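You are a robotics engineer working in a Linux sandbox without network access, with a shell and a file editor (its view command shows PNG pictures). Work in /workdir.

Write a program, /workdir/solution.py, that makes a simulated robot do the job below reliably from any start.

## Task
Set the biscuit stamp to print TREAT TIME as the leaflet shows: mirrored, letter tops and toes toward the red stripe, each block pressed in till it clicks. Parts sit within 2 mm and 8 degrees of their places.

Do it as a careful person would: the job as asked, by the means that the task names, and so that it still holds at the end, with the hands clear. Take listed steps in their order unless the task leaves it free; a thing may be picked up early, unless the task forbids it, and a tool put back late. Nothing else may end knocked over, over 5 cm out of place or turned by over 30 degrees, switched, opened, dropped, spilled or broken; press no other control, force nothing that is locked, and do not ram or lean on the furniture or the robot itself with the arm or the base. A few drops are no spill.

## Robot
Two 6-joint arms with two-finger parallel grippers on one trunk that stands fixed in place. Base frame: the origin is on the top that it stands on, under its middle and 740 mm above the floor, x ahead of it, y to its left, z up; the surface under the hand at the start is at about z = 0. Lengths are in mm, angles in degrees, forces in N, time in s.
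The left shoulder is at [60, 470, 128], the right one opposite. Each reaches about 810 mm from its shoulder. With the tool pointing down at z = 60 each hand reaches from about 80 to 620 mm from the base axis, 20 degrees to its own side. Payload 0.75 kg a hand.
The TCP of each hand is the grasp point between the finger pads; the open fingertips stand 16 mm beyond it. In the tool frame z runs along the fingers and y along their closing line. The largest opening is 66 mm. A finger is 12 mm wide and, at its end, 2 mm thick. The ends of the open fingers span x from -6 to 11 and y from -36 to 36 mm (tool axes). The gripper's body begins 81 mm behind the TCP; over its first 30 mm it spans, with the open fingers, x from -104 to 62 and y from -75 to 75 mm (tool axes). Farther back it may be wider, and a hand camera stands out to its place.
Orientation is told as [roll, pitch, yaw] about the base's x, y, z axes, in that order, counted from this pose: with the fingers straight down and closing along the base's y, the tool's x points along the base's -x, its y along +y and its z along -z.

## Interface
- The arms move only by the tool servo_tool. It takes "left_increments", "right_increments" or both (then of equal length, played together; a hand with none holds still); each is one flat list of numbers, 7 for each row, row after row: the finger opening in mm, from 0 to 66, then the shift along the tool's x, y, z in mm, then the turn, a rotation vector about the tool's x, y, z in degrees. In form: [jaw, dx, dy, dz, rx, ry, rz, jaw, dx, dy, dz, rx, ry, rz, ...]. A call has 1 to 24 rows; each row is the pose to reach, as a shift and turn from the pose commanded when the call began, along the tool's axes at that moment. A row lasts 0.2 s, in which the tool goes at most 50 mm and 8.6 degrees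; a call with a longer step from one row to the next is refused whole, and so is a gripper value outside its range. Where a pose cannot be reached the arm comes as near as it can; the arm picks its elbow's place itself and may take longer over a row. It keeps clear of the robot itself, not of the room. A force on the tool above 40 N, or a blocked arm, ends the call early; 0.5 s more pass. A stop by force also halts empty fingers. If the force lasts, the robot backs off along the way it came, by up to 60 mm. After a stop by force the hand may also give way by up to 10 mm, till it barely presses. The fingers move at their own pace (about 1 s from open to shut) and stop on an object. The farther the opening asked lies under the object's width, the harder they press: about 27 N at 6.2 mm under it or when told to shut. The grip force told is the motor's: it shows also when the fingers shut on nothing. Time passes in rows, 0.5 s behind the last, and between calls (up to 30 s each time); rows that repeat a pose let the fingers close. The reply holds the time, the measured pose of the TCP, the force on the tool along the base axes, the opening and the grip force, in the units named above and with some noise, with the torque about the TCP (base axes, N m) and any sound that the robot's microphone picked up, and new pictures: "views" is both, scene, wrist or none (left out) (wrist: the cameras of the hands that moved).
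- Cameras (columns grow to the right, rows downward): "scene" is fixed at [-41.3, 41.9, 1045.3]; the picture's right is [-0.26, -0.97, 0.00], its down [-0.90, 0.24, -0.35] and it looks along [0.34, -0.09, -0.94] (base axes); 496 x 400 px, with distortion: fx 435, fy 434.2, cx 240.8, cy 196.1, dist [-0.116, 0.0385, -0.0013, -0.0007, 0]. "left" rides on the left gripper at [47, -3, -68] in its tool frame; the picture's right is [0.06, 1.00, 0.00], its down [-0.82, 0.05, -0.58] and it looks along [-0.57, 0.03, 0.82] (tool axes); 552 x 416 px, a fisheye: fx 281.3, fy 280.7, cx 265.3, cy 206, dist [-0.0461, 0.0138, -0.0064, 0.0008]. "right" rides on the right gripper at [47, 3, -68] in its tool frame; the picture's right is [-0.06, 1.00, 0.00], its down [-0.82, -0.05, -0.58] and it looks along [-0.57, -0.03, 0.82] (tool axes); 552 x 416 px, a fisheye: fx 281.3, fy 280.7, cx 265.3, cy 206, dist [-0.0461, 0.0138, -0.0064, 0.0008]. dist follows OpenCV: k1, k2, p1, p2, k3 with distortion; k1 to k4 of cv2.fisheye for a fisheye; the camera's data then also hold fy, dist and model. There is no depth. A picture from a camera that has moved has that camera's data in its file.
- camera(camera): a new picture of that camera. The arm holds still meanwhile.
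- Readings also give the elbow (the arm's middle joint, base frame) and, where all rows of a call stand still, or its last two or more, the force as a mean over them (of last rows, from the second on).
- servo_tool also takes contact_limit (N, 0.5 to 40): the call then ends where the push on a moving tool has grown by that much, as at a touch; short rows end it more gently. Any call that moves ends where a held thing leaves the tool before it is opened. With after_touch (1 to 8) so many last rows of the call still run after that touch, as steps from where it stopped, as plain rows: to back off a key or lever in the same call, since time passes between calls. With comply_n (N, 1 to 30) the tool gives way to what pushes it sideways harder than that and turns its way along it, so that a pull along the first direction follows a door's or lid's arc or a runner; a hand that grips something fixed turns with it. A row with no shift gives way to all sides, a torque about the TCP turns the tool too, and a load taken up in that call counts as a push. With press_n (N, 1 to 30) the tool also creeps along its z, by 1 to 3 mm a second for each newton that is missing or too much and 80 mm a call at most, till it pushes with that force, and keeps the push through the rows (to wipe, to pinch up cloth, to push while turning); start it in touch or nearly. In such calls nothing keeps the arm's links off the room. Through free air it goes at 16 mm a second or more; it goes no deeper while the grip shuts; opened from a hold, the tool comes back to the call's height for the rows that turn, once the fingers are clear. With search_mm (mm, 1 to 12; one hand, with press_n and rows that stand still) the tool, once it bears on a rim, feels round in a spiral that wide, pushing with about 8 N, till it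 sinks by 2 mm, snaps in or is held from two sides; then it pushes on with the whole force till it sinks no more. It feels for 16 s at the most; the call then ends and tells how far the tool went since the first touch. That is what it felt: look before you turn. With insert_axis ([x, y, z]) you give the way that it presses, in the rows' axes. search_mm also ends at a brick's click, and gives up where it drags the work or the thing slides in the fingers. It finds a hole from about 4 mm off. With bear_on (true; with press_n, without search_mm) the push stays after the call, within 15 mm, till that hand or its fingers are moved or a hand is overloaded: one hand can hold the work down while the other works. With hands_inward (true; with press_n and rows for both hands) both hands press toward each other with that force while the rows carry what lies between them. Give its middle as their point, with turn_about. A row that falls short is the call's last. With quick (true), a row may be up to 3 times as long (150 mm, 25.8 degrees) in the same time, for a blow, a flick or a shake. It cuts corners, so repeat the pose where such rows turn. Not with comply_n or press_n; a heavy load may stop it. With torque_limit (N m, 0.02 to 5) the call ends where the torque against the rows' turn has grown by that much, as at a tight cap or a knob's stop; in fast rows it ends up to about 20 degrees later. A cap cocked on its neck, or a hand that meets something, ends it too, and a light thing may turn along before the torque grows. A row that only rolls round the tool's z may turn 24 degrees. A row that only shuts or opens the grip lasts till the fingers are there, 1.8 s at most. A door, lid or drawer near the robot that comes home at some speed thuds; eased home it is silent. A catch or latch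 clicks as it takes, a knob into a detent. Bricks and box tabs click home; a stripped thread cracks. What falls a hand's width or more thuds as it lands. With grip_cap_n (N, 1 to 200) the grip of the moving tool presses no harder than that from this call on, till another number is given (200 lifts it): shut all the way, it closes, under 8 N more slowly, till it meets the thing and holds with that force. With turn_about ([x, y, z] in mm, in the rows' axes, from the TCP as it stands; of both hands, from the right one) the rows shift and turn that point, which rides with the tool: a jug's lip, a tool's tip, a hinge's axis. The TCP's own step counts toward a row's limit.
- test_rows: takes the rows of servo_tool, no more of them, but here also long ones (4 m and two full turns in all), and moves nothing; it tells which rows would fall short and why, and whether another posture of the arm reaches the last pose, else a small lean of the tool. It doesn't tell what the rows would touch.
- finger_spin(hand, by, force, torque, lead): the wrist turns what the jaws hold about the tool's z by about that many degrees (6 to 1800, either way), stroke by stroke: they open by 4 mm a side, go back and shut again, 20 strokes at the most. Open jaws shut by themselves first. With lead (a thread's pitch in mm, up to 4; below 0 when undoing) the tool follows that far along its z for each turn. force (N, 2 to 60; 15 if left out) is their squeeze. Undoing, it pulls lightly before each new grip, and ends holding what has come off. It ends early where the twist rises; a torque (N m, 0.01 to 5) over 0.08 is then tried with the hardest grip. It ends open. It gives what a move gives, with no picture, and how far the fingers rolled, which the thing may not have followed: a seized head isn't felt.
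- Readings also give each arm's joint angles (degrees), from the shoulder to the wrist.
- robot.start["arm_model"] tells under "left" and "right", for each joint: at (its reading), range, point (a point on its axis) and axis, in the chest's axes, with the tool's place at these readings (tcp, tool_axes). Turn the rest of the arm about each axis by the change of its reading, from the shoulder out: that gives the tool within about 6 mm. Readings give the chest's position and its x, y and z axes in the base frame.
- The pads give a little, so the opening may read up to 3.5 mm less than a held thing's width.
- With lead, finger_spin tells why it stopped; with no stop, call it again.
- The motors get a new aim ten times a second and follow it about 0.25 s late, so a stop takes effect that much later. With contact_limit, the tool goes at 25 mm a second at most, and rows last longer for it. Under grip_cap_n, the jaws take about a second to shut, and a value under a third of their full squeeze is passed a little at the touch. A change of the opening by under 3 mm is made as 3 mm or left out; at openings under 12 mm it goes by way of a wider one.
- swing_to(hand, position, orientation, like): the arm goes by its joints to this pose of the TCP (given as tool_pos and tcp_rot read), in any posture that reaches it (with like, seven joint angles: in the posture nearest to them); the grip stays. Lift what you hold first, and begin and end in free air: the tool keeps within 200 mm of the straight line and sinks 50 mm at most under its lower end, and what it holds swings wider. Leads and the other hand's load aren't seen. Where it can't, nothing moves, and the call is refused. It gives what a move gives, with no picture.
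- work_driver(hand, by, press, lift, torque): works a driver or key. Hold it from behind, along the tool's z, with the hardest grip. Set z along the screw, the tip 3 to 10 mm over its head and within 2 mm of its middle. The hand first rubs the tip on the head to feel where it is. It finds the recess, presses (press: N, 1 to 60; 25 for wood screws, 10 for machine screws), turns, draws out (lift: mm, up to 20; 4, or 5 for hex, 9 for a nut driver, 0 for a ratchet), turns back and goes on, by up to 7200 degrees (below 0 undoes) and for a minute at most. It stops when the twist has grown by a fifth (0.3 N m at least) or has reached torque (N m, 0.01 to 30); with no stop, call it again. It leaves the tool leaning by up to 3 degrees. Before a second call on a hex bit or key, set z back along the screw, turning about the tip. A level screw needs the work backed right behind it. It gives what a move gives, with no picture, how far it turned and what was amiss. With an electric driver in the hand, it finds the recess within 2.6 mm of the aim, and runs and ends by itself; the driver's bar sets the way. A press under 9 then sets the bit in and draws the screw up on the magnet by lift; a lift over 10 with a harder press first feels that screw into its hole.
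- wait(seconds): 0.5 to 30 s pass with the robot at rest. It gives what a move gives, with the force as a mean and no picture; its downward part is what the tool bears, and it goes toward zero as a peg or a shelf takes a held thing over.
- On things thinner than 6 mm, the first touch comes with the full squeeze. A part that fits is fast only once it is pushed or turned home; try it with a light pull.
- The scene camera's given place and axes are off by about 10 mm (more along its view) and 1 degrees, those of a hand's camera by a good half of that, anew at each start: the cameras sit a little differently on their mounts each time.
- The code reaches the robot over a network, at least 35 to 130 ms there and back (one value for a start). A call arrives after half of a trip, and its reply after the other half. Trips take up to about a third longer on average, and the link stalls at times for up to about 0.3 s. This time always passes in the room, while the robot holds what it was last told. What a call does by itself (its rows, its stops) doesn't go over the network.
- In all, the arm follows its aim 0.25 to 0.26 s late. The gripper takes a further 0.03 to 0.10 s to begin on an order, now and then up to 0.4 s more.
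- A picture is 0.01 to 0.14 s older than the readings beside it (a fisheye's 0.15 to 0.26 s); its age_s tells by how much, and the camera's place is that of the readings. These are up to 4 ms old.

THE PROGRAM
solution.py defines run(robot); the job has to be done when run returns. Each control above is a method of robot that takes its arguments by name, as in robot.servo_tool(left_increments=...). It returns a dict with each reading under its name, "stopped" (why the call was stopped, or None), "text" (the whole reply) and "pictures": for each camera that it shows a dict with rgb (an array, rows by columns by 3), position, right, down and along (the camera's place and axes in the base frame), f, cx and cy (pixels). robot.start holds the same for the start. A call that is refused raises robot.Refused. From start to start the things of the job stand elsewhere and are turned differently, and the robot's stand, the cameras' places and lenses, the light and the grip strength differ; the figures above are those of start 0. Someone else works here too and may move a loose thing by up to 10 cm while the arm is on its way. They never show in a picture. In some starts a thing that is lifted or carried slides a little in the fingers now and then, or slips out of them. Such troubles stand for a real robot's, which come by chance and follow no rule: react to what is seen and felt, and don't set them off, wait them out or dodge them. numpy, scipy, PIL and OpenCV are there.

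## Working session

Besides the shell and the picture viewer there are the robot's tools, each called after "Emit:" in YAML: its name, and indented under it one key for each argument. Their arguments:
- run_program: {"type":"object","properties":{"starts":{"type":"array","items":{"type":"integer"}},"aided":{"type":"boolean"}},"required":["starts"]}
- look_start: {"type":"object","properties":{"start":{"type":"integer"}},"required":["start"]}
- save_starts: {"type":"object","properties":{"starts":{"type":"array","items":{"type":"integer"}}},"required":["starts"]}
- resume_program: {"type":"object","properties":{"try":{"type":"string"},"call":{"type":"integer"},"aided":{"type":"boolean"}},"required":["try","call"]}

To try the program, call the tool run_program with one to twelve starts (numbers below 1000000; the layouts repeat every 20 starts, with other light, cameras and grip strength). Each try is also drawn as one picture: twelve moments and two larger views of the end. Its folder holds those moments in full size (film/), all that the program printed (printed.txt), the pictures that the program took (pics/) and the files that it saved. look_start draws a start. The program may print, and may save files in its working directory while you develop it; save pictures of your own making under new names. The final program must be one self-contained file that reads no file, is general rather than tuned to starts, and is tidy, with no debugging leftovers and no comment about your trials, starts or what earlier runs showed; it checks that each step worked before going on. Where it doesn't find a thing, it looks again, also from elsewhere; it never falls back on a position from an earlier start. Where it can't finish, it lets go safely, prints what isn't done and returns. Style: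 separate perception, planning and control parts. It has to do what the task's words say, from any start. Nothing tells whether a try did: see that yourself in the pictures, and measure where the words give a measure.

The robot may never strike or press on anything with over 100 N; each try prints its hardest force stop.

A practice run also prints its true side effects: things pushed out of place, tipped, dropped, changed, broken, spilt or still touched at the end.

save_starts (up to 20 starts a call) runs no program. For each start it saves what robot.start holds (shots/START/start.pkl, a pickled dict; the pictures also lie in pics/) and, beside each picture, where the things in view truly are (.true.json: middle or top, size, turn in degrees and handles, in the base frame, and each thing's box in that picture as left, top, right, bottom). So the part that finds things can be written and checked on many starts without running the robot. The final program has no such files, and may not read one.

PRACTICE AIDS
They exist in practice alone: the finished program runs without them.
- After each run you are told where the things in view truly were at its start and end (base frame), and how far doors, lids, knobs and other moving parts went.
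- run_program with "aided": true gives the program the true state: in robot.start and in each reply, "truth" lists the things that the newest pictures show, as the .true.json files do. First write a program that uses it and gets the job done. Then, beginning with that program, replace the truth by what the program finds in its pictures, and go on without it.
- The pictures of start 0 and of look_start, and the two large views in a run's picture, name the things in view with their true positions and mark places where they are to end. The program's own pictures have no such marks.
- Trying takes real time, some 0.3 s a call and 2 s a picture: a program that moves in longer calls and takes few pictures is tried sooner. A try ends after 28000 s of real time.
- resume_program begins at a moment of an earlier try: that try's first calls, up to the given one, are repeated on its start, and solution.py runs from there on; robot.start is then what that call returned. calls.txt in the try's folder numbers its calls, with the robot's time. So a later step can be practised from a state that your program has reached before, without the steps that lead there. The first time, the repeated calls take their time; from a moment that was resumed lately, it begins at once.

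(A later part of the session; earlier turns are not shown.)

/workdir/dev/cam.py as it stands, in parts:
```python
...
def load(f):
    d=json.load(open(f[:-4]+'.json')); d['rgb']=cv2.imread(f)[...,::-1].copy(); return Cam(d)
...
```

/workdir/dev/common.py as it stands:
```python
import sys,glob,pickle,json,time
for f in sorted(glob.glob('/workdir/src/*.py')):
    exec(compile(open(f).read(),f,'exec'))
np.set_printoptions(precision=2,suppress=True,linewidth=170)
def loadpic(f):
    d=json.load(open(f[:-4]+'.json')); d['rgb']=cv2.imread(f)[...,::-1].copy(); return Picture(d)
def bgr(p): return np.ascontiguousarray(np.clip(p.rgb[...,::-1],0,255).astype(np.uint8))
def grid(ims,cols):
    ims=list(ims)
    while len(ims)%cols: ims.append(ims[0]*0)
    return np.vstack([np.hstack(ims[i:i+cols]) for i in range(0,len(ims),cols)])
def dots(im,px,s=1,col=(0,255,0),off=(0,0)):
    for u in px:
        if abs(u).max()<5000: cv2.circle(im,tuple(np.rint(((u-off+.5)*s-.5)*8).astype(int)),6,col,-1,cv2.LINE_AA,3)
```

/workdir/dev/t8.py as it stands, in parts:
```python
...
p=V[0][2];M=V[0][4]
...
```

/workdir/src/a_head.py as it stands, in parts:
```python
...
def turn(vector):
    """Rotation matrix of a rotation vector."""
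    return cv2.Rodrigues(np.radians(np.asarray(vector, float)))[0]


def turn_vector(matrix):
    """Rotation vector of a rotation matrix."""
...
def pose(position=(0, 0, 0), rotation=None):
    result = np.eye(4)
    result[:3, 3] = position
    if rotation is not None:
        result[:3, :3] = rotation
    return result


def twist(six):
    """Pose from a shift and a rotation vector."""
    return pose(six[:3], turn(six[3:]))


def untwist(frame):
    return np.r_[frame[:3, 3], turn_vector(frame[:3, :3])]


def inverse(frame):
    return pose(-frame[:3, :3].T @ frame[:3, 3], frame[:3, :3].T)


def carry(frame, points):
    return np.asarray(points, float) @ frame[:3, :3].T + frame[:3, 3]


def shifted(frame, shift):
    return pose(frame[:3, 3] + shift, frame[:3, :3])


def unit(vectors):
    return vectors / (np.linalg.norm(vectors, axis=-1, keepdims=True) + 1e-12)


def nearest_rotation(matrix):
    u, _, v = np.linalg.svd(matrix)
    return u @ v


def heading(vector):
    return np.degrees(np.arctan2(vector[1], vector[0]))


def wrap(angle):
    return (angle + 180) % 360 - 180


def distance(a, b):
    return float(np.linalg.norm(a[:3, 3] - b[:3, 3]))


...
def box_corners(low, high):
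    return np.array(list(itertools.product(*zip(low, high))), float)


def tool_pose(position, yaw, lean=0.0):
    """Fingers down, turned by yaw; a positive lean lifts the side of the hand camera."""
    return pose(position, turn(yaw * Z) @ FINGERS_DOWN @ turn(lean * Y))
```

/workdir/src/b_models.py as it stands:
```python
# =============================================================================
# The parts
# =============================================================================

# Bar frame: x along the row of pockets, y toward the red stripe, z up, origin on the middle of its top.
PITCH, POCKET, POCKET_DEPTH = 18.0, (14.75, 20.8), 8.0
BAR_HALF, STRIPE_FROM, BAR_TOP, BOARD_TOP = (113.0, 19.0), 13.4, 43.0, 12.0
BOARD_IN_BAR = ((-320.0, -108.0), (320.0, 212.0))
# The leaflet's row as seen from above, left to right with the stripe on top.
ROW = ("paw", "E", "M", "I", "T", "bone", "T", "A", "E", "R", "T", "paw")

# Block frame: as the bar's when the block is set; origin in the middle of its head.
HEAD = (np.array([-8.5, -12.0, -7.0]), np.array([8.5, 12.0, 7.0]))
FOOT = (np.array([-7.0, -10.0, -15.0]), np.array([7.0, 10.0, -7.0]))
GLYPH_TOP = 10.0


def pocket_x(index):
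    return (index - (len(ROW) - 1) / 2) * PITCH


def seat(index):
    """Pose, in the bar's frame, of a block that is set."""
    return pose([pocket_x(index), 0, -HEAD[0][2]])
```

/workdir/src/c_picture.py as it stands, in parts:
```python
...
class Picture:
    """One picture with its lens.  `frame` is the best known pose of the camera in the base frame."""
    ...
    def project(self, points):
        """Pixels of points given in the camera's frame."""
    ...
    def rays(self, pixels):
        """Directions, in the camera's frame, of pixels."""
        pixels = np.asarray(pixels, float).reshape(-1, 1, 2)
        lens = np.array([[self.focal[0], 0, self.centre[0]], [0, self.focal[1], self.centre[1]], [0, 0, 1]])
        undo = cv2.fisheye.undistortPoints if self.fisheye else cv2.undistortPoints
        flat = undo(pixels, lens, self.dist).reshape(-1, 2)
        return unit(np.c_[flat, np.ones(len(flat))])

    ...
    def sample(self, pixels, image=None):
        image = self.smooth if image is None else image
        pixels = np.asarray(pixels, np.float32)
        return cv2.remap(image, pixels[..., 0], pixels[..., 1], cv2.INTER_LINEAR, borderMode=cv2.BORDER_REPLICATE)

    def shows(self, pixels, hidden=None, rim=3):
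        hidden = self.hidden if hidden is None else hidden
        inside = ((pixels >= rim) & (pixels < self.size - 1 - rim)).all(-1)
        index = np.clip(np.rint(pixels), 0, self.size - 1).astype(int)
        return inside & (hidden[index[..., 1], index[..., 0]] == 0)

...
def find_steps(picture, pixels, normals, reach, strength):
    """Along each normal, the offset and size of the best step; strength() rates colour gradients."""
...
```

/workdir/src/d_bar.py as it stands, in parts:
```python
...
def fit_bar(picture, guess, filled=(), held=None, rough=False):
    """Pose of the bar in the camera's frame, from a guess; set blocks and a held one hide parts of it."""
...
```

```bash
cd /workdir; cat >> dev/t8.py <<'E'
from scipy.optimize import minimize
def lines(g):
    apex=np.array([g[0],0,13.]);c2=np.array([g[1],0,g[2]])
    return [(apex,c2),(apex+[0,g[3],0],np.array([g[4],g[5],-25.])),(c2,np.array([g[6],g[7],-45.]))]
def pts(g,op):
    P=[]
    for sg in(-1,1):
        for (a,b),n in zip(lines(g),(8,25,25)):
            q=a+np.linspace(.1,.9,n)[:,None]*(b-a);P.append((q+[0,op/2,0])*[1,sg,1])
    return np.vstack(P)
def ridge(p):
    gx=cv2.Sobel(p.smooth,cv2.CV_32F,1,0);gy=cv2.Sobel(p.smooth,cv2.CV_32F,0,1);return np.sqrt(np.sqrt((gx*gx+gy*gy).sum(-1)))
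VV=[v for v in V if v[3]>10];keys=sorted({v[:2] for v in VV})
g=np.array([15.09,5.54,13,1.2,22,22,-5,2.]);C0=pose(M[:3,3]+[0,1.27,0],turn([-.03,0,-.23])@M[:3,:3])
def ld(px,a,b):
    n=unit(np.cross(a,b));return p.rays(px)@n*281
def f2(x):
    g2=g.copy();g2[3:]=x;L=lines(g2);r=[]
    for li,op,sg,a,b in[(1,66,-1,19.7,208.7),(1,66,1,533,198),(1,24,-1,48,221),(1,24,1,469.7,200.7),(1,66,1,365,138),(1,24,1,301,138.3),(2,66,-1,110.7,389.7),(2,66,1,425.7,389.7),(2,24,-1,183,413.7),(2,24,1,347.3,413.7)]:
        e=[carry(inverse(C0),(q+[0,op/2,0])*[1,sg,1]) for q in L[li]];r.append(ld([[a,b]],*e)[0])
    return r
r=least_squares(f2,g[3:]);g[3:]=r.x;print(g,r.fun)
off={}
for k in keys:
    best=[]
    vs=[v for v in VV if v[:2]==k];E=[cv2.GaussianBlur(ridge(v[2]),(0,0),2) for v in vs]
    G=np.array(list(itertools.product(np.arange(-18,12,1.),np.arange(-9,9,1.),np.arange(-12,15,1.))))
    sc=sum(v[2].sample(v[2].project(carry(inverse(v[4]),pts(g,v[3])[None]-G[:,None])),e).mean(1) for v,e in zip(vs,E))
    off[k]=np.r_[G[sc.argmax()],0,0,0];print(k,off[k],sc.max()/3)
x=np.r_[g,np.concatenate([off[k] for k in keys])]
def cam(x,v):
    o=x[8+6*keys.index(v[:2]):][:6];return pose(v[4][:3,3]+o[:3],turn(o[3:])@v[4][:3,:3])
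for reach in(5,4,3,2,2):
    ms=[]
    for v in VV:
        P=pts(x[:8],v[3]);u=v[2].project(carry(inverse(cam(x,v)),P));t=np.zeros_like(u);i=0
        for n in(8,25,25)*2: t[i:i+n]=np.gradient(u[i:i+n],axis=0);i+=n
        nn=unit(t)[:,::-1]*[-1,1];o,sz=find_steps(v[2],u,nn,reach,lambda gr,c:np.linalg.norm(gr,axis=-1));ms.append((u+o[:,None]*nn,nn,(sz>6)&v[2].shows(u)))
    def f3(x): return np.concatenate([((v[2].project(carry(inverse(cam(x,v)),pts(x[:8],v[3])))-m[0])*m[1]).sum(1)[m[2]] for v,m in zip(VV,ms)]+[(x[8:].reshape(-1,6)[:,3:]).ravel()*1.0,[(x[0]-15.09)*10]])
    r=least_squares(f3,x,loss='cauchy',f_scale=.5,max_nfev=10);x=r.x
print(x[:8],'\n',x[8:].reshape(-1,6),keys,np.percentile(abs(r.fun),[50,90]))
E
python3 dev/t8.py | tail -12
```

```text
 [-11.01   7.39 -58.45]] [ 0.19 -0.03  0.24 -0.26 -0.02  0.1  -0.08  0.16  0.07 -0.11  0.23  0.21  0.34  0.65  0.12 -0.77 -0.35 -0.83 -0.6   0.19 -0.51  0.39 -0.21  0.27  0.12 -0.14  0.21  0.1
  0.32  0.31  0.06 -0.27  0.  ]
[ 15.09   5.54  13.     1.14  22.26  19.14 -16.     5.93] [ 0.63  0.36 -0.46 -0.31  0.24 -0.1   0.03  0.01 -0.08 -0.05]
(0, 'left') [ 9.  2. -6.  0.  0.  0.] 13.9917345
(0, 'right') [0. 2. 0. 0. 0. 0.] 11.946588
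(1, 'left') [11.  5. -2.  0.  0.  0.] 11.735016
(1, 'right') [ 2. -2. -1.  0.  0.  0.] 13.014749
[ 15.09   4.83  13.08   0.82  22.64  17.25 -15.57   5.55] 
 [[ 8.51  1.36 -4.92  0.03 -0.12 -0.35]
 [-0.15  1.66 -0.06  0.05 -0.03 -0.04]
 [11.42  3.13 -4.21 -0.3   0.18 -0.78]
 [ 1.9  -1.76  1.14  0.23 -0.54 -0.35]] [(0, 'left'), (0, 'right'), (1, 'left'), (1, 'right')] [0.2  0.64]
```

```bash
cd /workdir; cat > src/e_fingers.py <<'E'
# ---- the fingers ------------------------------------------------------------

# Outline of the finger on the +y side when the jaws are shut (tool frame): its end, outer ridge and inner edge.
FINGER_LINES = (((9.7, 0.0, 15.5), (-0.6, 0.0, 15.6), 8),
                ((9.7, 0.8, 15.5), (17.2, 17.25, -22.5), 25),
                ((-0.6, 0.0, 15.6), (-21.0, 5.55, -42.5), 25))


def finger_outline(opening):
    points = np.vstack([np.add(a, np.linspace(0.1, 0.9, count)[:, None] * np.subtract(b, a))
                        for a, b, count in FINGER_LINES]) + opening / 2 * Y
    return np.vstack([points, points * [1, -1, 1]])


def find_mount(pictures, opening, told):
    """Pose of the hand camera in the tool frame, from where the fingers show in its pictures."""
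    ridges = 0
    for picture in pictures:
        slopes = [cv2.Sobel(picture.smooth, cv2.CV_32F, *order) for order in ((1, 0), (0, 1))]
        ridges = ridges + np.minimum(sum((slope * slope).sum(-1) for slope in slopes), 120.0 ** 2) ** 0.25
    lens, outline = pictures[0], finger_outline(opening)
    shifts = np.array(list(itertools.product(np.arange(-15, 15.1, 1.0), np.arange(-12, 12.1, 1.0),
                                             np.arange(-16, 16.1, 1.0))))
    for blur, cell in ((2.0, 0.4), (1.0, 0.15), (0.6, 0.0)):
        image = cv2.GaussianBlur(ridges, (0, 0), blur) - cv2.GaussianBlur(ridges, (0, 0), 4 * blur + 2)
        scores = np.concatenate([lens.sample(lens.project(carry(inverse(told), outline - part[:, None])), image).mean(1)
                                 for part in np.array_split(shifts, 8)])
        best = shifts[scores.argmax()]
        shifts = best + cell * np.array(list(itertools.product(range(-4, 5), repeat=3)))
    return shifted(told, best)


def cover_fingers(picture, mount, opening):
    """Mark the parts of a hand camera's picture that the fingers hide."""
    (apex, corner, _), (ridge, knee, _), (_, inner, _) = (map(np.array, line) for line in FINGER_LINES)
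    knee, inner = ridge + 1.25 * (knee - ridge), corner + 1.3 * (inner - corner)
    path = [inner, corner, apex, ridge, knee, (24, 34, -36), (24, 70, -36), (-30, 70, -60)]
    path = np.vstack([np.linspace(a, b, 8) for a, b in zip(path, path[1:] + path[:1])]) + opening / 2 * Y
    for side in (1, -1):
        outline = np.rint(picture.project(carry(inverse(mount), path * [1, side, 1]))).astype(np.int32)
        cv2.fillPoly(picture.hidden, [outline], 1)
        cv2.polylines(picture.hidden, [outline], True, 1, 5)


E
cat >> dev/common.py <<'E'
def toolT(o,h):
    r=o[h+'_tcp_rot'];return pose(o[h+'_tool_pos'],turn(r[2]*Z)@turn(r[1]*Y)@turn(r[0]*X)@FINGERS_DOWN)
def start(s): return pickle.load(open(f'/workdir/shots/{s}/start.pkl','rb'))
E
cat > dev/t9.py <<'E'
exec(open('/workdir/dev/common.py').read())
A=[];ims=[]
for s in range(20):
    st=start(s);r=[]
    for h in('left','right'):
        p=Picture(st['pictures'][h]);M=inverse(toolT(st,h))@p.told;t0=time.time();m=find_mount([p],66,M);r+=list((m-M)[:3,3])
        if s<3: cover_fingers(p,m,66);im=bgr(p);im[p.hidden>0]=im[p.hidden>0]//2+[90,0,0];ims.append(im)
    A.append(r);print(s,np.array(r),M[:3,3],p.focal,p.centre,p.size,round(time.time()-t0,2))
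A=np.array(A);print(np.median(A,0),A.mean(0),A.std(0))
cv2.imwrite('v/a.png',grid(ims,3))
E
python3 dev/t9.py
```

```text
0 [ 3.15  1.75 -2.9  -5.25  1.6   2.3 ] [ 46.8    2.89 -68.26] [281.3 280.7] [265.3 206. ] [552 416] 0.37
1 [ 5.75  4.4  -1.25 -4.15 -1.55  3.25] [ 47.03   3.02 -68.15] [281.3 280.7] [265.3 206. ] [552 416] 0.34
2 [-2.75 -8.    8.25 -0.4   6.25  4.5 ] [ 46.8    3.   -68.56] [281.3 280.7] [265.3 206. ] [552 416] 0.39
3 [ 6.25  1.85 -6.5  14.25  8.25 -9.1 ] [ 46.76   2.74 -67.31] [281.3 280.7] [265.3 206. ] [552 416] 0.35
4 [ 0.    3.   -1.45 -3.55  0.85 -4.75] [ 46.83   2.96 -68.56] [281.3 280.7] [265.3 206. ] [552 416] 0.38
5 [  3.6    0.55 -10.05  -0.55  -2.4  -11.5 ] [ 47.2    2.97 -68.04] [281.3 280.7] [265.3 206. ] [552 416] 0.34
6 [ -6.4    3.6   10.1    6.6    2.15 -15.05] [ 45.91   2.94 -67.28] [281.3 280.7] [265.3 206. ] [552 416] 0.38
7 [-1.15  2.    7.15 -8.85 -0.6  11.6 ] [ 47.38   2.71 -68.42] [281.3 280.7] [265.3 206. ] [552 416] 0.36
8 [-2.75 -4.25  0.2  -9.15  0.6  12.45] [ 46.38   2.91 -68.15] [281.3 280.7] [265.3 206. ] [552 416] 0.39
9 [-0.25 -1.    3.35  3.45 -0.25  2.4 ] [ 47.2    2.41 -68.24] [281.3 280.7] [265.3 206. ] [552 416] 0.38
10 [-4.15  5.4   8.95 -0.4  -3.   -1.45] [ 46.8    2.61 -68.16] [281.3 280.7] [265.3 206. ] [552 416] 0.35
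11 [12.45  2.   -7.6   1.    1.75 -6.15] [ 47.1    2.51 -68.25] [281.3 280.7] [265.3 206. ] [552 416] 0.38
12 [-2.   -5.75 -3.75  8.15  3.75 -7.75] [ 47.66   2.78 -68.12] [281.3 280.7] [265.3 206. ] [552 416] 0.34
13 [ 3.45 -5.    5.4   8.    1.75 -1.6 ] [ 47.3    3.03 -68.15] [281.3 280.7] [265.3 206. ] [552 416] 0.35
14 [-1.75 -1.75  3.35  6.75 -5.   -3.1 ] [ 46.58   2.59 -68.24] [281.3 280.7] [265.3 206. ] [552 416] 0.34
15 [ 1.1   2.4   9.2  -6.15 -3.75  6.2 ] [ 47.42   2.85 -68.06] [281.3 280.7] [265.3 206. ] [552 416] 0.34
16 [-4.15 -2.25  4.7  -8.55  3.85  5.1 ] [ 47.2    2.13 -68.44] [281.3 280.7] [265.3 206. ] [552 416] 0.37
17 [ 8.6  -0.35 -2.1  -0.55  2.6   0.5 ] [ 46.76   2.71 -68.22] [281.3 280.7] [265.3 206. ] [552 416] 0.35
18 [-3.9  2.   2.2 -2.   1.7 -3.1] [ 47.36   2.85 -68.2 ] [281.3 280.7] [265.3 206. ] [552 416] 0.35
19 [ 3.6  -7.85  5.5   8.1  -1.75 -8.4 ] [ 47.18   2.71 -67.93] [281.3 280.7] [265.3 206. ] [552 416] 0.34
[-0.12  1.15  2.77 -0.47  1.22 -1.52] [ 0.94 -0.36  1.64  0.34  0.84 -1.18] [4.73 3.89 5.8  6.46 3.21 7.16]
```

View /workdir/v/a.png

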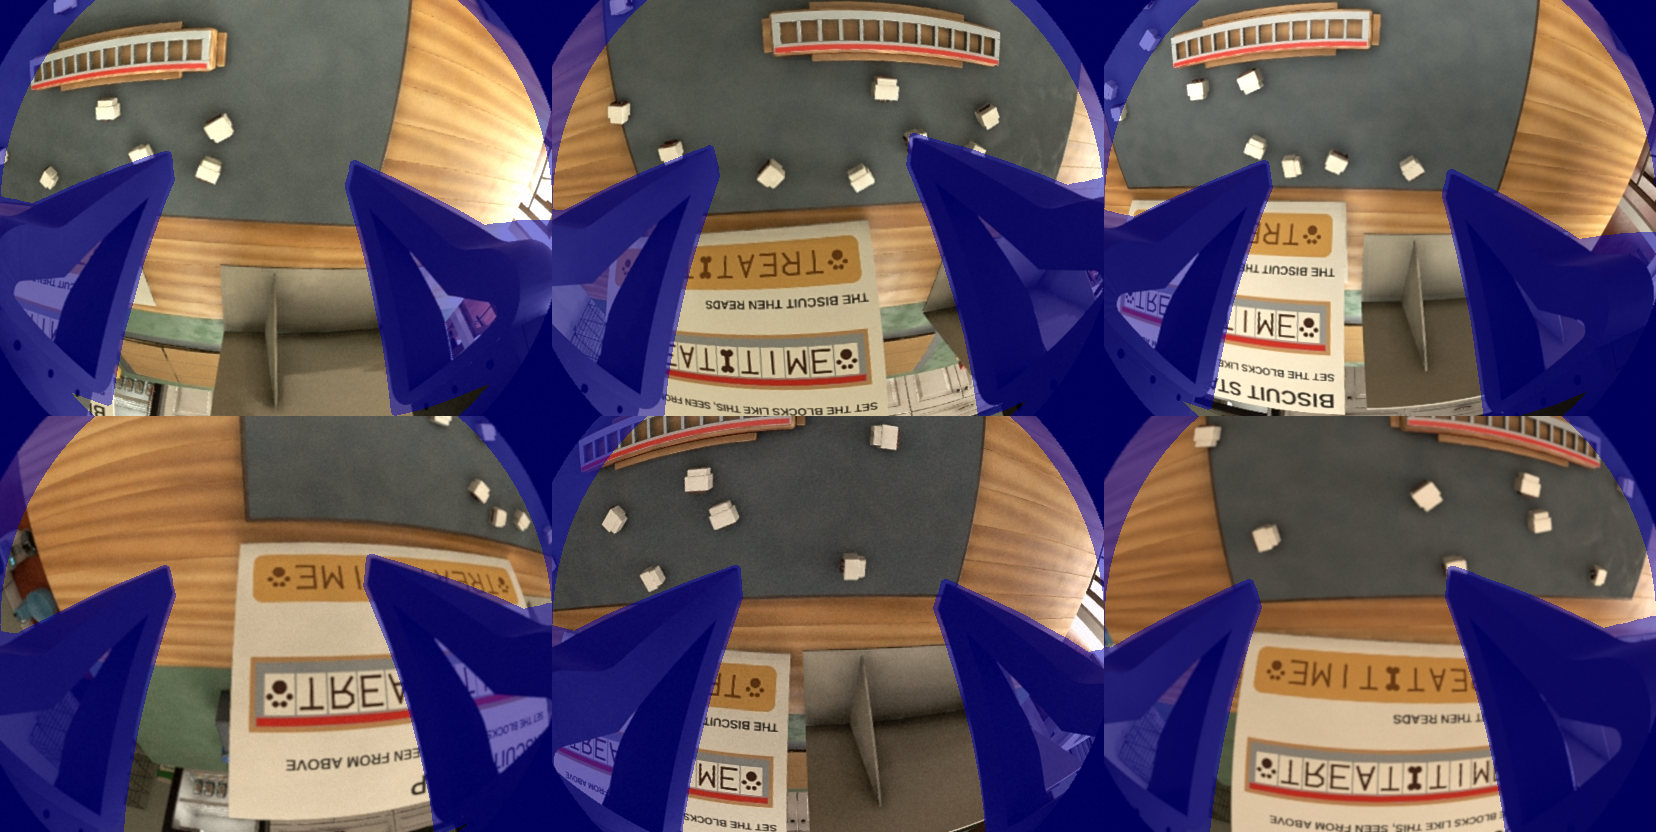

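```bash
cd /workdir; python3 - <<'E'
s=open('src/e_fingers.py').read()
s=s.replace("""    shifts = np.array(list(itertools.product(np.arange(-15, 15.1, 1.0), np.arange(-12, 12.1, 1.0),
                                             np.arange(-16, 16.1, 1.0))))
""","""    across = np.arange(-13, 13.1, 1.0)
    shifts = np.array(list(itertools.product(across, across, np.arange(-30, 30.1, 2.0)))) @ told[:3, :3].T
""")
open('src/e_fingers.py','w').write(s)
E
cat > dev/t5.py <<'E'
exec(open('/workdir/dev/common.py').read())
GLYPH_BOX=box_corners([-7,-10,7],[7,10,10])
out={}
for s in (0,1):
    log=pickle.load(open(f'runs/005_start{s}/log.pkl','rb'));last={};st=start(s)
    c=[[283,-20],[233,-70]][s];Tb=pose([*c,43],turn(-90*Z));V={}
    for t,o in log:
        last.update(o)
        if t=='pic ' and 'scene' not in o['pictures']:
            h=list(o['pictures'])[0];V.setdefault(h,[]).append((Picture(o['pictures'][h]),{k:v for k,v in last.items() if k not in('pictures','truth')}))
    for h in V:
        Ms=np.array([inverse(toolT(l,h))@p.told for p,l in V[h][:15]]);M=pose(Ms[:,:3,3].mean(0),nearest_rotation(Ms[:,:3,:3].mean(0)))
        m=find_mount([p for p,_ in V[h][:15]],66,M);print(s,h,M[:3,3],Ms[:,:3,3].std(0),(m-M)[:3,3]);L=[]
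        for p,l in V[h][:15]:
            cover_fingers(p,m,66);g=inverse(p.told@inverse(M)@m)@Tb
            f=fit_bar(p,g,rough=True);L.append(round(f.support,2))
            if f.support>.8: out.setdefault((s,h),[]).append((f.frame,f.information,p.told@inverse(M),l,Tb,m))
        print(np.array(L))
pickle.dump(out,open('dev/cal.pkl','wb'))
E
python3 dev/t5.py
cat > dev/t10.py <<'E'
exec(open('/workdir/dev/common.py').read())
sys.path.insert(0,'dev');from kin import Kin,IDX
out=pickle.load(open('dev/cal.pkl','rb'))
for (s,h),L in out.items():
    k=Kin(start(s),h);Q=[k.ik(T[:3,3],T[:3,:3],np.array(l[h+'_joint angles'])[IDX]) for _,_,T,l,_,_ in L]
    def grav(q):
        p,R,P,A=k.fk(q,True);C=[(P[1]+P[2])/2,(P[2]+P[4])/2,(P[4]+p)/2];W=[1,1,1.];first=[1,2,4]
        return np.array([sum(w*np.cross(c-P[j],-Z)@A[j] for c,w,f in zip(C,W,first) if f>=j) for j in range(6)])
    G=[grav(q)/[1,800,400,100,100,1] for q in Q]
    for name,sg,sm in(('off',0,0),('off+mount',0,1),('off+grav',1,0),('all',1,1)):
        def errs(v):
            E=[]
            for (f,I,T,l,Tb,m),q,g in zip(L,Q,G):
                p,R=k.fk(q+v[:6]+v[6:12]*g*sg);Tt=pose(p,R);mm=pose(m[:3,3]+v[12:15]*sm,turn(v[15:18])@m[:3,:3])
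                Tm=Tb@twist(np.r_[v[18:20],0,0,0,v[20]])@inverse(f)@inverse(mm)
                E.append(np.r_[Tm[:3,3]-p,turn_vector(Tm[:3,:3]@R.T)])
            return np.array(E)
        r=least_squares(lambda v:np.r_[(errs(v)/[.7,.7,.7,.25,.25,.25]).ravel(),v/np.r_[[3]*6,[2]*6,[5]*3,[.7]*3,.5,.5,.3]],np.zeros(21),loss='soft_l1')
        print(s,h,name,'rms',np.sqrt((errs(r.x)**2).mean(0)),'off',r.x[:6],'g',r.x[7:11],'m',r.x[12:18])
    if s==0 and h=='right':print(errs(r.x))
E
python3 dev/t10.py
```

```text
0 right [ 46.92   2.72 -68.32] [0.2  0.24 0.21] [-5.42  1.86  2.25]
[1.   0.99 1.   0.97 1.   0.86 1.   1.   1.   0.98 0.99 0.59 1.   0.72 1.  ]
0 left [ 47.21  -2.87 -68.67] [0.21 0.21 0.2 ] [ 2.98  1.81 -2.85]
[0.99 1.   0.98 0.93 0.97 0.9  1.   0.99 0.99 0.98 1.   0.83 0.97 0.74 0.98]
1 right [ 46.81   2.83 -68.21] [0.29 0.37 0.19] [-4.02 -1.09  2.97]
[1.   1.   0.99 0.89 0.98 0.83 1.   1.   1.   0.98 1.   0.73 1.   0.78 0.98]
1 left [ 47.13  -3.06 -68.68] [0.32 0.24 0.32] [ 6.36  4.59 -1.71]
[1.   1.   1.   0.99 0.99 0.88 1.   1.   1.   1.   1.   0.83 1.   0.76 1.  ]
0 right off rms [0.77 0.85 0.79 0.12 0.42 0.06] off [ 0.23 -0.24  0.45  1.64 -2.08 -0.18] g [ 0.  0. -0. -0.] m [-0.   -0.    0.   -0.06 -0.26 -0.25]
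0 right off+mount rms [0.68 0.35 0.65 0.08 0.42 0.06] off [ 0.26 -0.31  0.33  1.63 -1.96 -0.48] g [ 0. -0.  0. -0.] m [-0.93  0.06  1.09 -0.06 -0.18 -0.03]
0 right off+grav rms [0.73 0.9  0.47 0.18 0.44 0.05] off [ 0.14 -1.04  1.48  1.66 -2.18 -0.21] g [ 0.54 -0.62  0.38 -0.05] m [ 0.   -0.    0.   -0.05 -0.29 -0.27]
0 right all rms [0.7  0.45 0.43 0.15 0.42 0.09] off [ 0.13 -1.48  1.41  1.64 -1.82 -0.47] g [ 0.68 -0.66  0.88  0.49] m [-0.79  0.1   2.87 -0.05 -0.2  -0.03]
[[ 0.09 -0.37 -0.12  0.11 -0.   -0.05]
 [ 1.39 -0.12  0.41  0.01  0.99 -0.03]
 [-0.36 -0.02  0.01  0.07 -0.28  0.05]
 [ 0.34  0.36  0.01 -0.11  0.2  -0.03]
 [-0.16 -0.27  0.14  0.19  0.02  0.06]
 [ 0.09  0.06  1.16 -0.31  0.22 -0.19]
 [-0.15 -0.24 -0.36  0.01 -0.03  0.1 ]
 [ 0.73 -0.16  0.05  0.07  0.64  0.05]
 [-1.13 -0.04 -0.65 -0.12 -0.73 -0.02]
 [-1.22  0.97  0.23 -0.14 -0.17  0.15]
 [-0.77 -1.12 -0.15  0.28 -0.34 -0.14]
 [ 0.38  0.05 -0.44  0.    0.17  0.02]
 [-0.18 -0.06  0.07 -0.   -0.09  0.05]]
0 left off rms [1.61 4.71 1.18 0.21 0.79 0.15] off [-1.11  0.39 -0.59  1.68  1.78  1.61] g [ 0. -0.  0.  0.] m [-0.   -0.    0.   -0.03 -0.37  0.2 ]
0 left off+mount rms [1.65 4.61 1.13 0.2  0.82 0.15] off [-1.13  0.27 -0.48  1.69  1.72  1.27] g [-0. -0. -0. -0.] m [-0.73 -0.37  0.35 -0.05 -0.25 -0.06]
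0 left off+grav rms [1.44 4.56 1.07 0.25 0.72 0.15] off [-1.1   1.18 -0.3   1.66  1.82  1.67] g [-0.61 -0.38  0.04  0.01] m [-0.   -0.    0.    0.   -0.38  0.18]
0 left all rms [1.48 4.49 1.   0.24 0.75 0.14] off [-1.12  1.11 -0.38  1.66  1.69  1.32] g [-0.63 -0.16  0.07 -0.13] m [-0.78 -0.35 -0.23 -0.02 -0.27 -0.06]
1 right off rms [1.48 0.87 0.38 0.11 0.75 0.11] off [ 0.88  0.5  -0.4  -1.74 -0.31  0.44] g [-0. -0.  0.  0.] m [-0.    0.   -0.    0.51 -0.75 -1.13]
1 right off+mount rms [1.09 0.38 0.38 0.14 0.72 0.1 ] off [ 0.86  0.24 -0.53 -1.71  0.01 -0.77] g [0. 0. 0. 0.] m [-1.21  1.08  2.42  0.59 -0.62 -0.06]
1 right off+grav rms [1.45 0.82 0.39 0.11 0.76 0.1 ] off [ 0.89  0.69 -0.2  -1.77 -0.31  0.43] g [-0.2  -0.21 -0.03 -0.13] m [ 0.    0.   -0.    0.49 -0.76 -1.11]
1 right all rms [1.13 0.35 0.34 0.13 0.7  0.1 ] off [ 0.87  0.25 -0.33 -1.73  0.15 -0.76] g [-0.05 -0.29  0.53  0.35] m [-1.16  1.08  3.09  0.57 -0.63 -0.06]
1 left off rms [0.92 0.86 1.35 0.1  0.38 0.1 ] off [ 0.97  0.43 -0.63 -2.57  0.03  0.22] g [-0.  0. -0. -0.] m [-0.   -0.   -0.    0.07 -0.09  0.57]
1 left off+mount rms [0.57 0.55 1.28 0.13 0.33 0.1 ] off [ 1.    0.22 -0.42 -2.57 -0.06 -0.32] g [-0. -0. -0. -0.] m [-1.33 -0.64  0.58  0.03  0.06  0.03]
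1 left off+grav rms [0.92 0.83 1.17 0.11 0.38 0.11] off [ 0.98  0.86 -0.46 -2.58  0.08  0.26] g [-0.3  -0.27  0.23 -0.02] m [ 0.   -0.   -0.    0.09 -0.09  0.63]
1 left all rms [0.55 0.48 1.02 0.15 0.33 0.1 ] off [ 1.01  0.73 -0.53 -2.6  -0.07 -0.33] g [-0.37  0.04  0.27 -0.1 ] m [-1.4  -0.65  0.26  0.05  0.06  0.03]
```

```bash
cd /workdir; python3 - <<'E'
s=open('src/e_fingers.py').read()
a=s.index('FINGER_LINES = ');b=s.index('\n\n\ndef finger_outline')
s=s[:a]+'''FINGER_LINES = (((8.7, 0.0, 16.0), (-1.6, 0.0, 16.1), 8),
                ((8.7, 0.8, 16.0), (16.2, 17.25, -22.0), 25),
                ((-1.6, 0.0, 16.1), (-22.0, 5.55, -42.0), 25))
FINGER_END = np.array([3.5, 0.0, 16.0])'''+s[b:]
open('src/e_fingers.py','w').write(s)
s=open('src/b_models.py').read()
s=s.replace("GLYPH_TOP = 10.0\n","GLYPH_TOP = 10.0\nGLYPH_BOX = box_corners((-7.0, -10.0, 7.0), (7.0, 10.0, GLYPH_TOP))\n")
open('src/b_models.py','w').write(s)
E
cat > src/h_kin.py <<'E'
# =============================================================================
# The arm's model and its calibration
# =============================================================================

JOINTS = [0, 1, 3, 4, 5, 6]     # the third of the seven readings is a joint that this arm doesn't have


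class Kinematics:
    def __init__(self, start, hand):
        model = start["arm_model"][hand]
        chest = pose(start["chest position"], nearest_rotation(np.array(start["chest axes"], float).T))
        self.at = np.array(model["at"], float)[JOINTS]
        self.limits = np.array(model["range"], float)[JOINTS]
        self.points = carry(chest, np.array(model["point"])[JOINTS])
        self.axes = unit(np.array(model["axis"], float)[JOINTS] @ chest[:3, :3].T)
        self.tool = chest @ pose(model["tcp"], nearest_rotation(np.array(model["tool_axes"], float).T))
        self.shoulder = self.points[1]
        self._cross = np.array([np.cross(np.eye(3), axis) for axis in self.axes])

    def chain(self, joints):
        """The tool's pose, and a point on each joint's axis with that axis."""
        angles = np.radians(joints - self.at)[:, None, None]
        turns = np.eye(3) + np.sin(angles) * self._cross + (1 - np.cos(angles)) * (self._cross @ self._cross)
        rotation, shift, points, axes = np.eye(3), np.zeros(3), np.empty((6, 3)), np.empty((6, 3))
        for j in range(6):
            points[j], axes[j] = rotation @ self.points[j] + shift, rotation @ self.axes[j]
            rotation = rotation @ turns[j]
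            shift = points[j] - rotation @ self.points[j]
        return pose(shift, rotation) @ self.tool, points, axes

    def forward(self, joints):
        return self.chain(joints)[0]

    def linearise(self, joints, target):
        """The Jacobian at these joint angles and what is left to go to the target, in base axes."""
        tool, points, axes = self.chain(joints)
        arms = tool[:3, 3] - points
        sweep = axes[:, [1, 2, 0]] * arms[:, [2, 0, 1]] - axes[:, [2, 0, 1]] * arms[:, [1, 2, 0]]
        gap = np.r_[target[:3, 3] - tool[:3, 3], turn_vector(target[:3, :3] @ tool[:3, :3].T)]
        return np.vstack([np.radians(sweep).T, axes.T]), gap

    def solve(self, target, seed):
        """Joint angles near the seed that give the target pose, or None."""
        joints = np.array(seed, float)
        for _ in range(25):
            jacobian, gap = self.linearise(joints, target)
            if np.abs(gap).max() < 2e-3:
                return joints
            step = np.linalg.solve(jacobian.T @ jacobian + 1e-6 * np.eye(6), jacobian.T @ gap)
            joints += step * min(1.0, 25 / np.abs(step).max())
        return None

    def posture(self, target):
        """Joint angles for a pose, with the elbow up and the wrist bent down, or None."""
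        wrist = target[:3, 3] - np.linalg.norm(self.tool[:3, 3] - self.points[4]) * target[:3, 2] - self.shoulder
        upper, lower = np.linalg.norm(self.points[[2, 4]] - self.points[[1, 2]], axis=1)
        if not 130 < np.linalg.norm(wrist) < upper + lower - 12:
            return None
        flex = 2 * np.degrees(np.arccos(np.linalg.norm(wrist) / (upper + lower)))
        seed = np.array([heading(wrist) * self.axes[0, 2], 70 - flex / 2, flex + 11, 0, 80, 0])
        twisted = self.forward(seed)[:3, :3].T @ target[:3, :3]
        seed[5] = heading(twisted[:, 1] * [1, -1, 1]) - 90
        seed[5] = wrap(-seed[5] * np.sign(self.axes[5] @ self.tool[:3, 2]) + 180)
        joints = self.solve(target, seed)
        if joints is not None:
            joints[3:] = wrap(joints[3:])
        return joints if self.comfortable(joints) else None

    def comfortable(self, joints, margin=6.0):
        """Clear of the joints' limits, of the stretched elbow and of the straight wrist."""
        return joints is not None and bool(
            (joints > self.limits[:, 0] + margin).all() and (joints < self.limits[:, 1] - margin).all()
            and joints[2] > 24 + margin and joints[4] > 18 + margin and abs(joints[3]) < 110 - margin)


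class Calibration:
    """Offsets of the joints' readings and of the camera's mount, fitted to views of the bar."""

    SPREAD = np.r_[[2.5] * 6, [0.7] * 3]
    SLACK = np.diag(np.r_[[0.5] * 3, [0.12] * 3] ** 2)

    def __init__(self, kinematics, mount):
        self.kinematics, self.seen_mount = kinematics, mount
        self.values, self.views = np.zeros(9), []

    @property
    def offsets(self):
        return self.values[:6]

    def mount(self, values=None):
        """The mount's error is a turn about the finger ends, whose place in the picture is known."""
        values = self.values if values is None else values
        return pose(FINGER_END, turn(values[6:])) @ pose(-FINGER_END) @ self.seen_mount

    def camera(self, joints, values=None):
        values = self.values if values is None else values
        return self.kinematics.forward(joints + values[:6]) @ self.mount(values)

    def add(self, joints, fit):
        covariance = 6 * np.linalg.inv(fit.information + 1e-3 * np.eye(6)) + self.SLACK
        self.views.append((joints, fit.frame, np.linalg.cholesky(np.linalg.inv(covariance)).T))

    def residuals(self, values, bar):
        misses = [weight @ untwist(inverse(self.camera(joints, values) @ seen) @ bar)
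                  for joints, seen, weight in self.views]
        return np.concatenate(misses + [values / self.SPREAD])


def level_pose(x, y, yaw, height=BAR_TOP):
    return pose([x, y, height], turn(yaw * Z))


def calibrate(calibrations, bar):
    """Fit both arms' calibrations and the bar's pose together; returns that pose."""
    def residuals(values):
        frame = level_pose(*values[:3])
        return np.concatenate([calibration.residuals(part, frame)
                               for calibration, part in zip(calibrations, values[3:].reshape(-1, 9))])

    first = np.concatenate([[bar[0, 3], bar[1, 3], heading(bar[:3, 0])]] + [c.values for c in calibrations])
    values = least_squares(residuals, first, loss="soft_l1", f_scale=2.0, max_nfev=12).x
    for calibration, part in zip(calibrations, values[3:].reshape(-1, 9)):
        calibration.values = part
    return level_pose(*values[:3])


E
cat > src/k_arm.py <<'E'
# =============================================================================
# Control
# =============================================================================

class Trouble(Exception):
    """A step didn't work; the job looks again and goes on if it can."""


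OPEN = 66.0
FRICTION_LAG = np.array([0.25, 0.8, 0.55, 0.3, 0.4, 0.3])     # degrees that each joint trails its aim, at first


def told_pose(reply, hand):
    roll, pitch, yaw = reply[hand + "_tcp_rot"]
    return pose(reply[hand + "_tool_pos"], turn(yaw * Z) @ turn(pitch * Y) @ turn(roll * X) @ FINGERS_DOWN)


class Arm:
    """One arm, moved in true base coordinates, with its joints' friction made up for."""

    def __init__(self, robot, hand):
        self.robot, self.hand = robot, hand
        self.side = 1 if hand == "left" else -1
        self.kinematics = Kinematics(robot.start, hand)
        first = Picture(robot.start["pictures"][hand])
        self.mounts = [inverse(told_pose(robot.start, hand)) @ first.told]
        self.calibration = Calibration(self.kinematics, self.mounts[0])
        self.jaw = min(OPEN, robot.start[hand + "_opening"])
        self.lag = {1: FRICTION_LAG.copy(), -1: -FRICTION_LAG}
        self.sounds = []
        self._read(robot.start)
        self.aim = self.joints.copy()

    # ---- readings ----

    def _read(self, reply):
        joints = np.array(reply[self.hand + "_joint angles"], float)[JOINTS]
        jacobian, gap = self.kinematics.linearise(joints, told_pose(reply, self.hand))
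        weighted = jacobian.T / np.r_[[0.2] * 3, [0.06] * 3] ** 2
        self.joints = joints + np.linalg.solve(weighted @ jacobian + np.eye(6) / 0.035 ** 2, weighted @ gap)
        self.opening = reply[self.hand + "_opening"]
        self.force = np.array(reply[self.hand + "_force"], float)
        self.reply = reply

    @property
    def true_joints(self):
        return self.joints + self.calibration.offsets

    @property
    def tool(self):
        return self.kinematics.forward(self.true_joints)

    def look(self):
        """A picture from the hand's camera, placed by the calibration, with the fingers masked."""
        self._send([self.aim], views="wrist")
        picture = Picture(self.reply["pictures"][self.hand])
        picture.joints, picture.tool = self.joints, self.tool
        picture.frame = self.calibration.camera(self.joints)
        cover_fingers(picture, self.calibration.mount(), self.opening)
        return picture

    # ---- moves ----

    def _send(self, aims, jaws=None, **options):
        """One call through these joint aims; returns whether it ran to its end."""
        base = inverse(self.kinematics.forward(self.aim))
        jaws = [self.jaw] * len(aims) if jaws is None else jaws
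        rows = [float(value) for jaw, aim in zip(jaws, aims)
                for value in (jaw, *untwist(base @ self.kinematics.forward(aim)))]
        before = self.joints
        self._read(self.robot.servo_tool(**{self.hand + "_increments": rows}, **options))
        self.jaw = jaws[-1]
        trace("call", self, aims, options)
        if self.reply["stopped"] or "press_n" in options:
            self.aim = self.joints.copy()
            return not self.reply["stopped"]
        self.aim = np.array(aims[-1])
        return True

    def _learn_lag(self, before, ways):
        """Note how far each joint that was sent one way came to rest behind its aim."""
        trail = self.aim - self.joints
        for j, way in enumerate(ways):
            if way:
                moved = (self.joints[j] - before[j]) * way > 0.06
                if moved or trail[j] * way > self.lag[way][j] * way:
                    self.lag[way][j] += (0.7 if moved else 1.0) * (trail[j] - self.lag[way][j])
                    width = np.clip((self.lag[way][j] - self.lag[-way][j]) * way, FRICTION_LAG[j], 3.5 * FRICTION_LAG[j])
                    self.lag[-way][j] = self.lag[way][j] - way * width
        middle = (self.lag[1] + self.lag[-1]) / 2
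        self.aim = self.aim - middle
        self.lag = {way: lag - middle for way, lag in self.lag.items()}

    def _lead(self, ways):
        return np.where(ways > 0, self.lag[1], np.where(ways < 0, self.lag[-1], 0.0))

    def follow(self, path, jaw=None, **options):
        """Go through true joint angles, one a row; returns whether the end was reached unhindered."""
        if jaw is not None:
            self.jaw = jaw
        path = np.array(path) - self.calibration.offsets
        last, ways, aims = self.joints, np.zeros(6, int), []
        turned = self.joints.copy()
        for joints in path:
            change = np.where(np.abs(joints - last) > 0.04, np.sign(joints - last), 0).astype(int)
            turned = np.where((change != 0) & (change != ways), last, turned)
            ways = np.where(change != 0, change, ways)
            last = np.where(change != 0, joints, last)
            aims.append(joints + self._lead(ways))
        aims.append(aims[-1])
        for part in np.array_split(np.array(aims), -(-len(aims) // 20)):
            if not self._send(part, **options):
                return False
        self._learn_lag(turned, ways)
        return True

    def line(self, target, step=25.0, **options):
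        """Go straight to a pose."""
        path = straight_path(self.kinematics, self.true_joints, target, step)
        if path is None:
            raise Trouble(f"the {self.hand} arm can't reach a pose on its way")
        return self.follow(path, **options)

    def settle(self, target, within=0.8, tries=4):
        """Close in on a pose that is near; the light wrist joints take what is left sideways."""
        for _ in range(tries):
            jacobian, gap = self.kinematics.linearise(self.true_joints, target)
            if np.linalg.norm(gap[:2]) < within and abs(gap[2]) < 1.5 * within and np.abs(gap[3:]).max() < 1.0:
                return True
            weighted = jacobian.T / np.array([0.2, 0.2, 0.4, 0.5, 0.5, 0.3]) ** 2
            step = np.linalg.solve(weighted @ jacobian + np.diag(1 / np.array([0.15, 0.15, 0.25, 1, 1, 1]) ** 2)
                                   / (1 + np.linalg.norm(gap) ** 2), weighted @ gap)
            if not self.follow([self.true_joints + step]):
                return False
        return False

    def grip(self, jaw, **options):
        """Open or shut the jaws with the arm at rest."""
        self.aim, rest = self.aim, self.joints.copy()
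        return self._send([rest] * 3, jaws=[jaw] * 3, **options)


E
cat > src/i_paths.py <<'E'
# =============================================================================
# Planning
# =============================================================================

def tool_yaw(tool):
    return heading(tool[:3, 1]) - 90


def straight_path(kinematics, joints, target, step=25.0):
    """Joint angles along a straight line to a pose, turning the way that the wrist allows, or None."""
    start = kinematics.forward(joints)
    swing = wrap(tool_yaw(target) - tool_yaw(start))
    for yaw in (swing, swing - 360 * np.sign(swing)):
        rest = turn_vector(start[:3, :3].T @ turn(-yaw * Z) @ target[:3, :3])
        count = int(max(1, np.ceil(distance(start, target) / step), np.ceil(np.hypot(yaw, np.linalg.norm(rest)) / 6.0)))
        path = [joints]
        for share in np.arange(1, count + 1) / count:
            between = pose(start[:3, 3] + share * (target[:3, 3] - start[:3, 3]),
                           turn(share * yaw * Z) @ start[:3, :3] @ turn(share * rest))
            path.append(kinematics.solve(between, path[-1]))
            if not kinematics.comfortable(path[-1], 1.0):
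                break
        else:
            return path[1:]
    return None


E
cat > dev/trace.py <<'E'
import pickle as _pk, time as _tm
def lp(*a):
    with open('out.txt','a') as f: print(*[np.round(x,2) if isinstance(x,(np.ndarray,float,np.floating)) else x for x in a],file=f)
def dump(tag,obj):
    with open('trace.pkl','ab') as f: _pk.dump((tag,obj),f)
def trace(kind,*a):
    if kind=='call':
        arm,aims,opt=a
        r={k:v for k,v in arm.reply.items() if k not in('pictures',)}
        dump('call',dict(hand=arm.hand,aims=np.array(aims),opt=opt,reply=r,joints=arm.joints,cal=arm.calibration.values,mount=arm.calibration.seen_mount,pics=list(arm.reply.get('pictures',{}))))
    else: lp(kind,*a)
np.set_printoptions(precision=2,suppress=True,linewidth=170)
E
cat > dev/t11.py <<'E'
exec(open('/workdir/dev/common.py').read())
st=start(0)
for h,sg in(('right',1),('left',-1)):
    k=Kinematics(st,h)
    print(k.forward(k.at+10)[:3,3])
    for yaw,lean in((0,0),(90,0),(-90,0),(170,0),(-30,-50),(150,-50),(60,-50),(-30,40),(150,40),(60,40)):
        t0=time.time();q=k.posture(tool_pose([300,-100*sg,30],yaw*sg,lean));print(h,yaw,lean,q,round(time.time()-t0,4))
E
python3 dev/t11.py
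```

```text
[ 211.57 -105.48  125.84]
right 0 0 [57.02 24.6  94.6   0.04 60.84 56.97] 0.0011
right 90 0 [ 57.04  24.6   94.6   -0.03  60.85 -32.97] 0.0006
right -90 0 [ 57.01  24.57  94.64   0.03  60.76 146.98] 0.0006
right 170 0 [  57.04   24.57   94.64   -0.04   60.77 -112.96] 0.0006
right -30 -50 [ 76.45  34.87  92.4  -48.76  77.48 128.53] 0.0007
right 150 -50 [  38.23   37.16   88.     45.89   82.04 -129.97] 0.0007
right 60 -50 None 0.0012
right -30 40 [41.03 33.19 89.87 38.85 75.98 54.76] 0.0006
right 150 40 [ 73.49  31.17  93.58 -41.19  71.77 -57.31] 0.0007
right 60 40 [ 57.7   54.16  49.83  -1.63 116.03  -2.51] 0.0007
[204.01 134.99 131.48]
left 0 0 [57.02 24.63 94.53  0.04 60.86 56.94] 0.0006
left 90 0 [ 57.04  24.64  94.51  -0.03  60.88 -33.01] 0.0006
left -90 0 [ 57.03  24.61  94.56   0.02  60.78 146.95] 0.0005
left 170 0 [  57.05   24.62   94.54   -0.05   60.81 -112.99] 0.0005
left -30 -50 [ 76.46  34.88  92.36 -48.78  77.46 128.5 ] 0.0006
left 150 -50 [  38.25   37.21   87.87   45.87   82.1  -129.94] 0.0006
left 60 -50 None 0.0012
left -30 40 [41.05 33.22 89.77 38.83 76.02 54.77] 0.0006
left 150 40 [ 73.48  31.2   93.5  -41.21  71.77 -57.36] 0.0006
left 60 40 [ 57.71  54.24  49.66  -1.66 116.11  -2.55] 0.0006
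```

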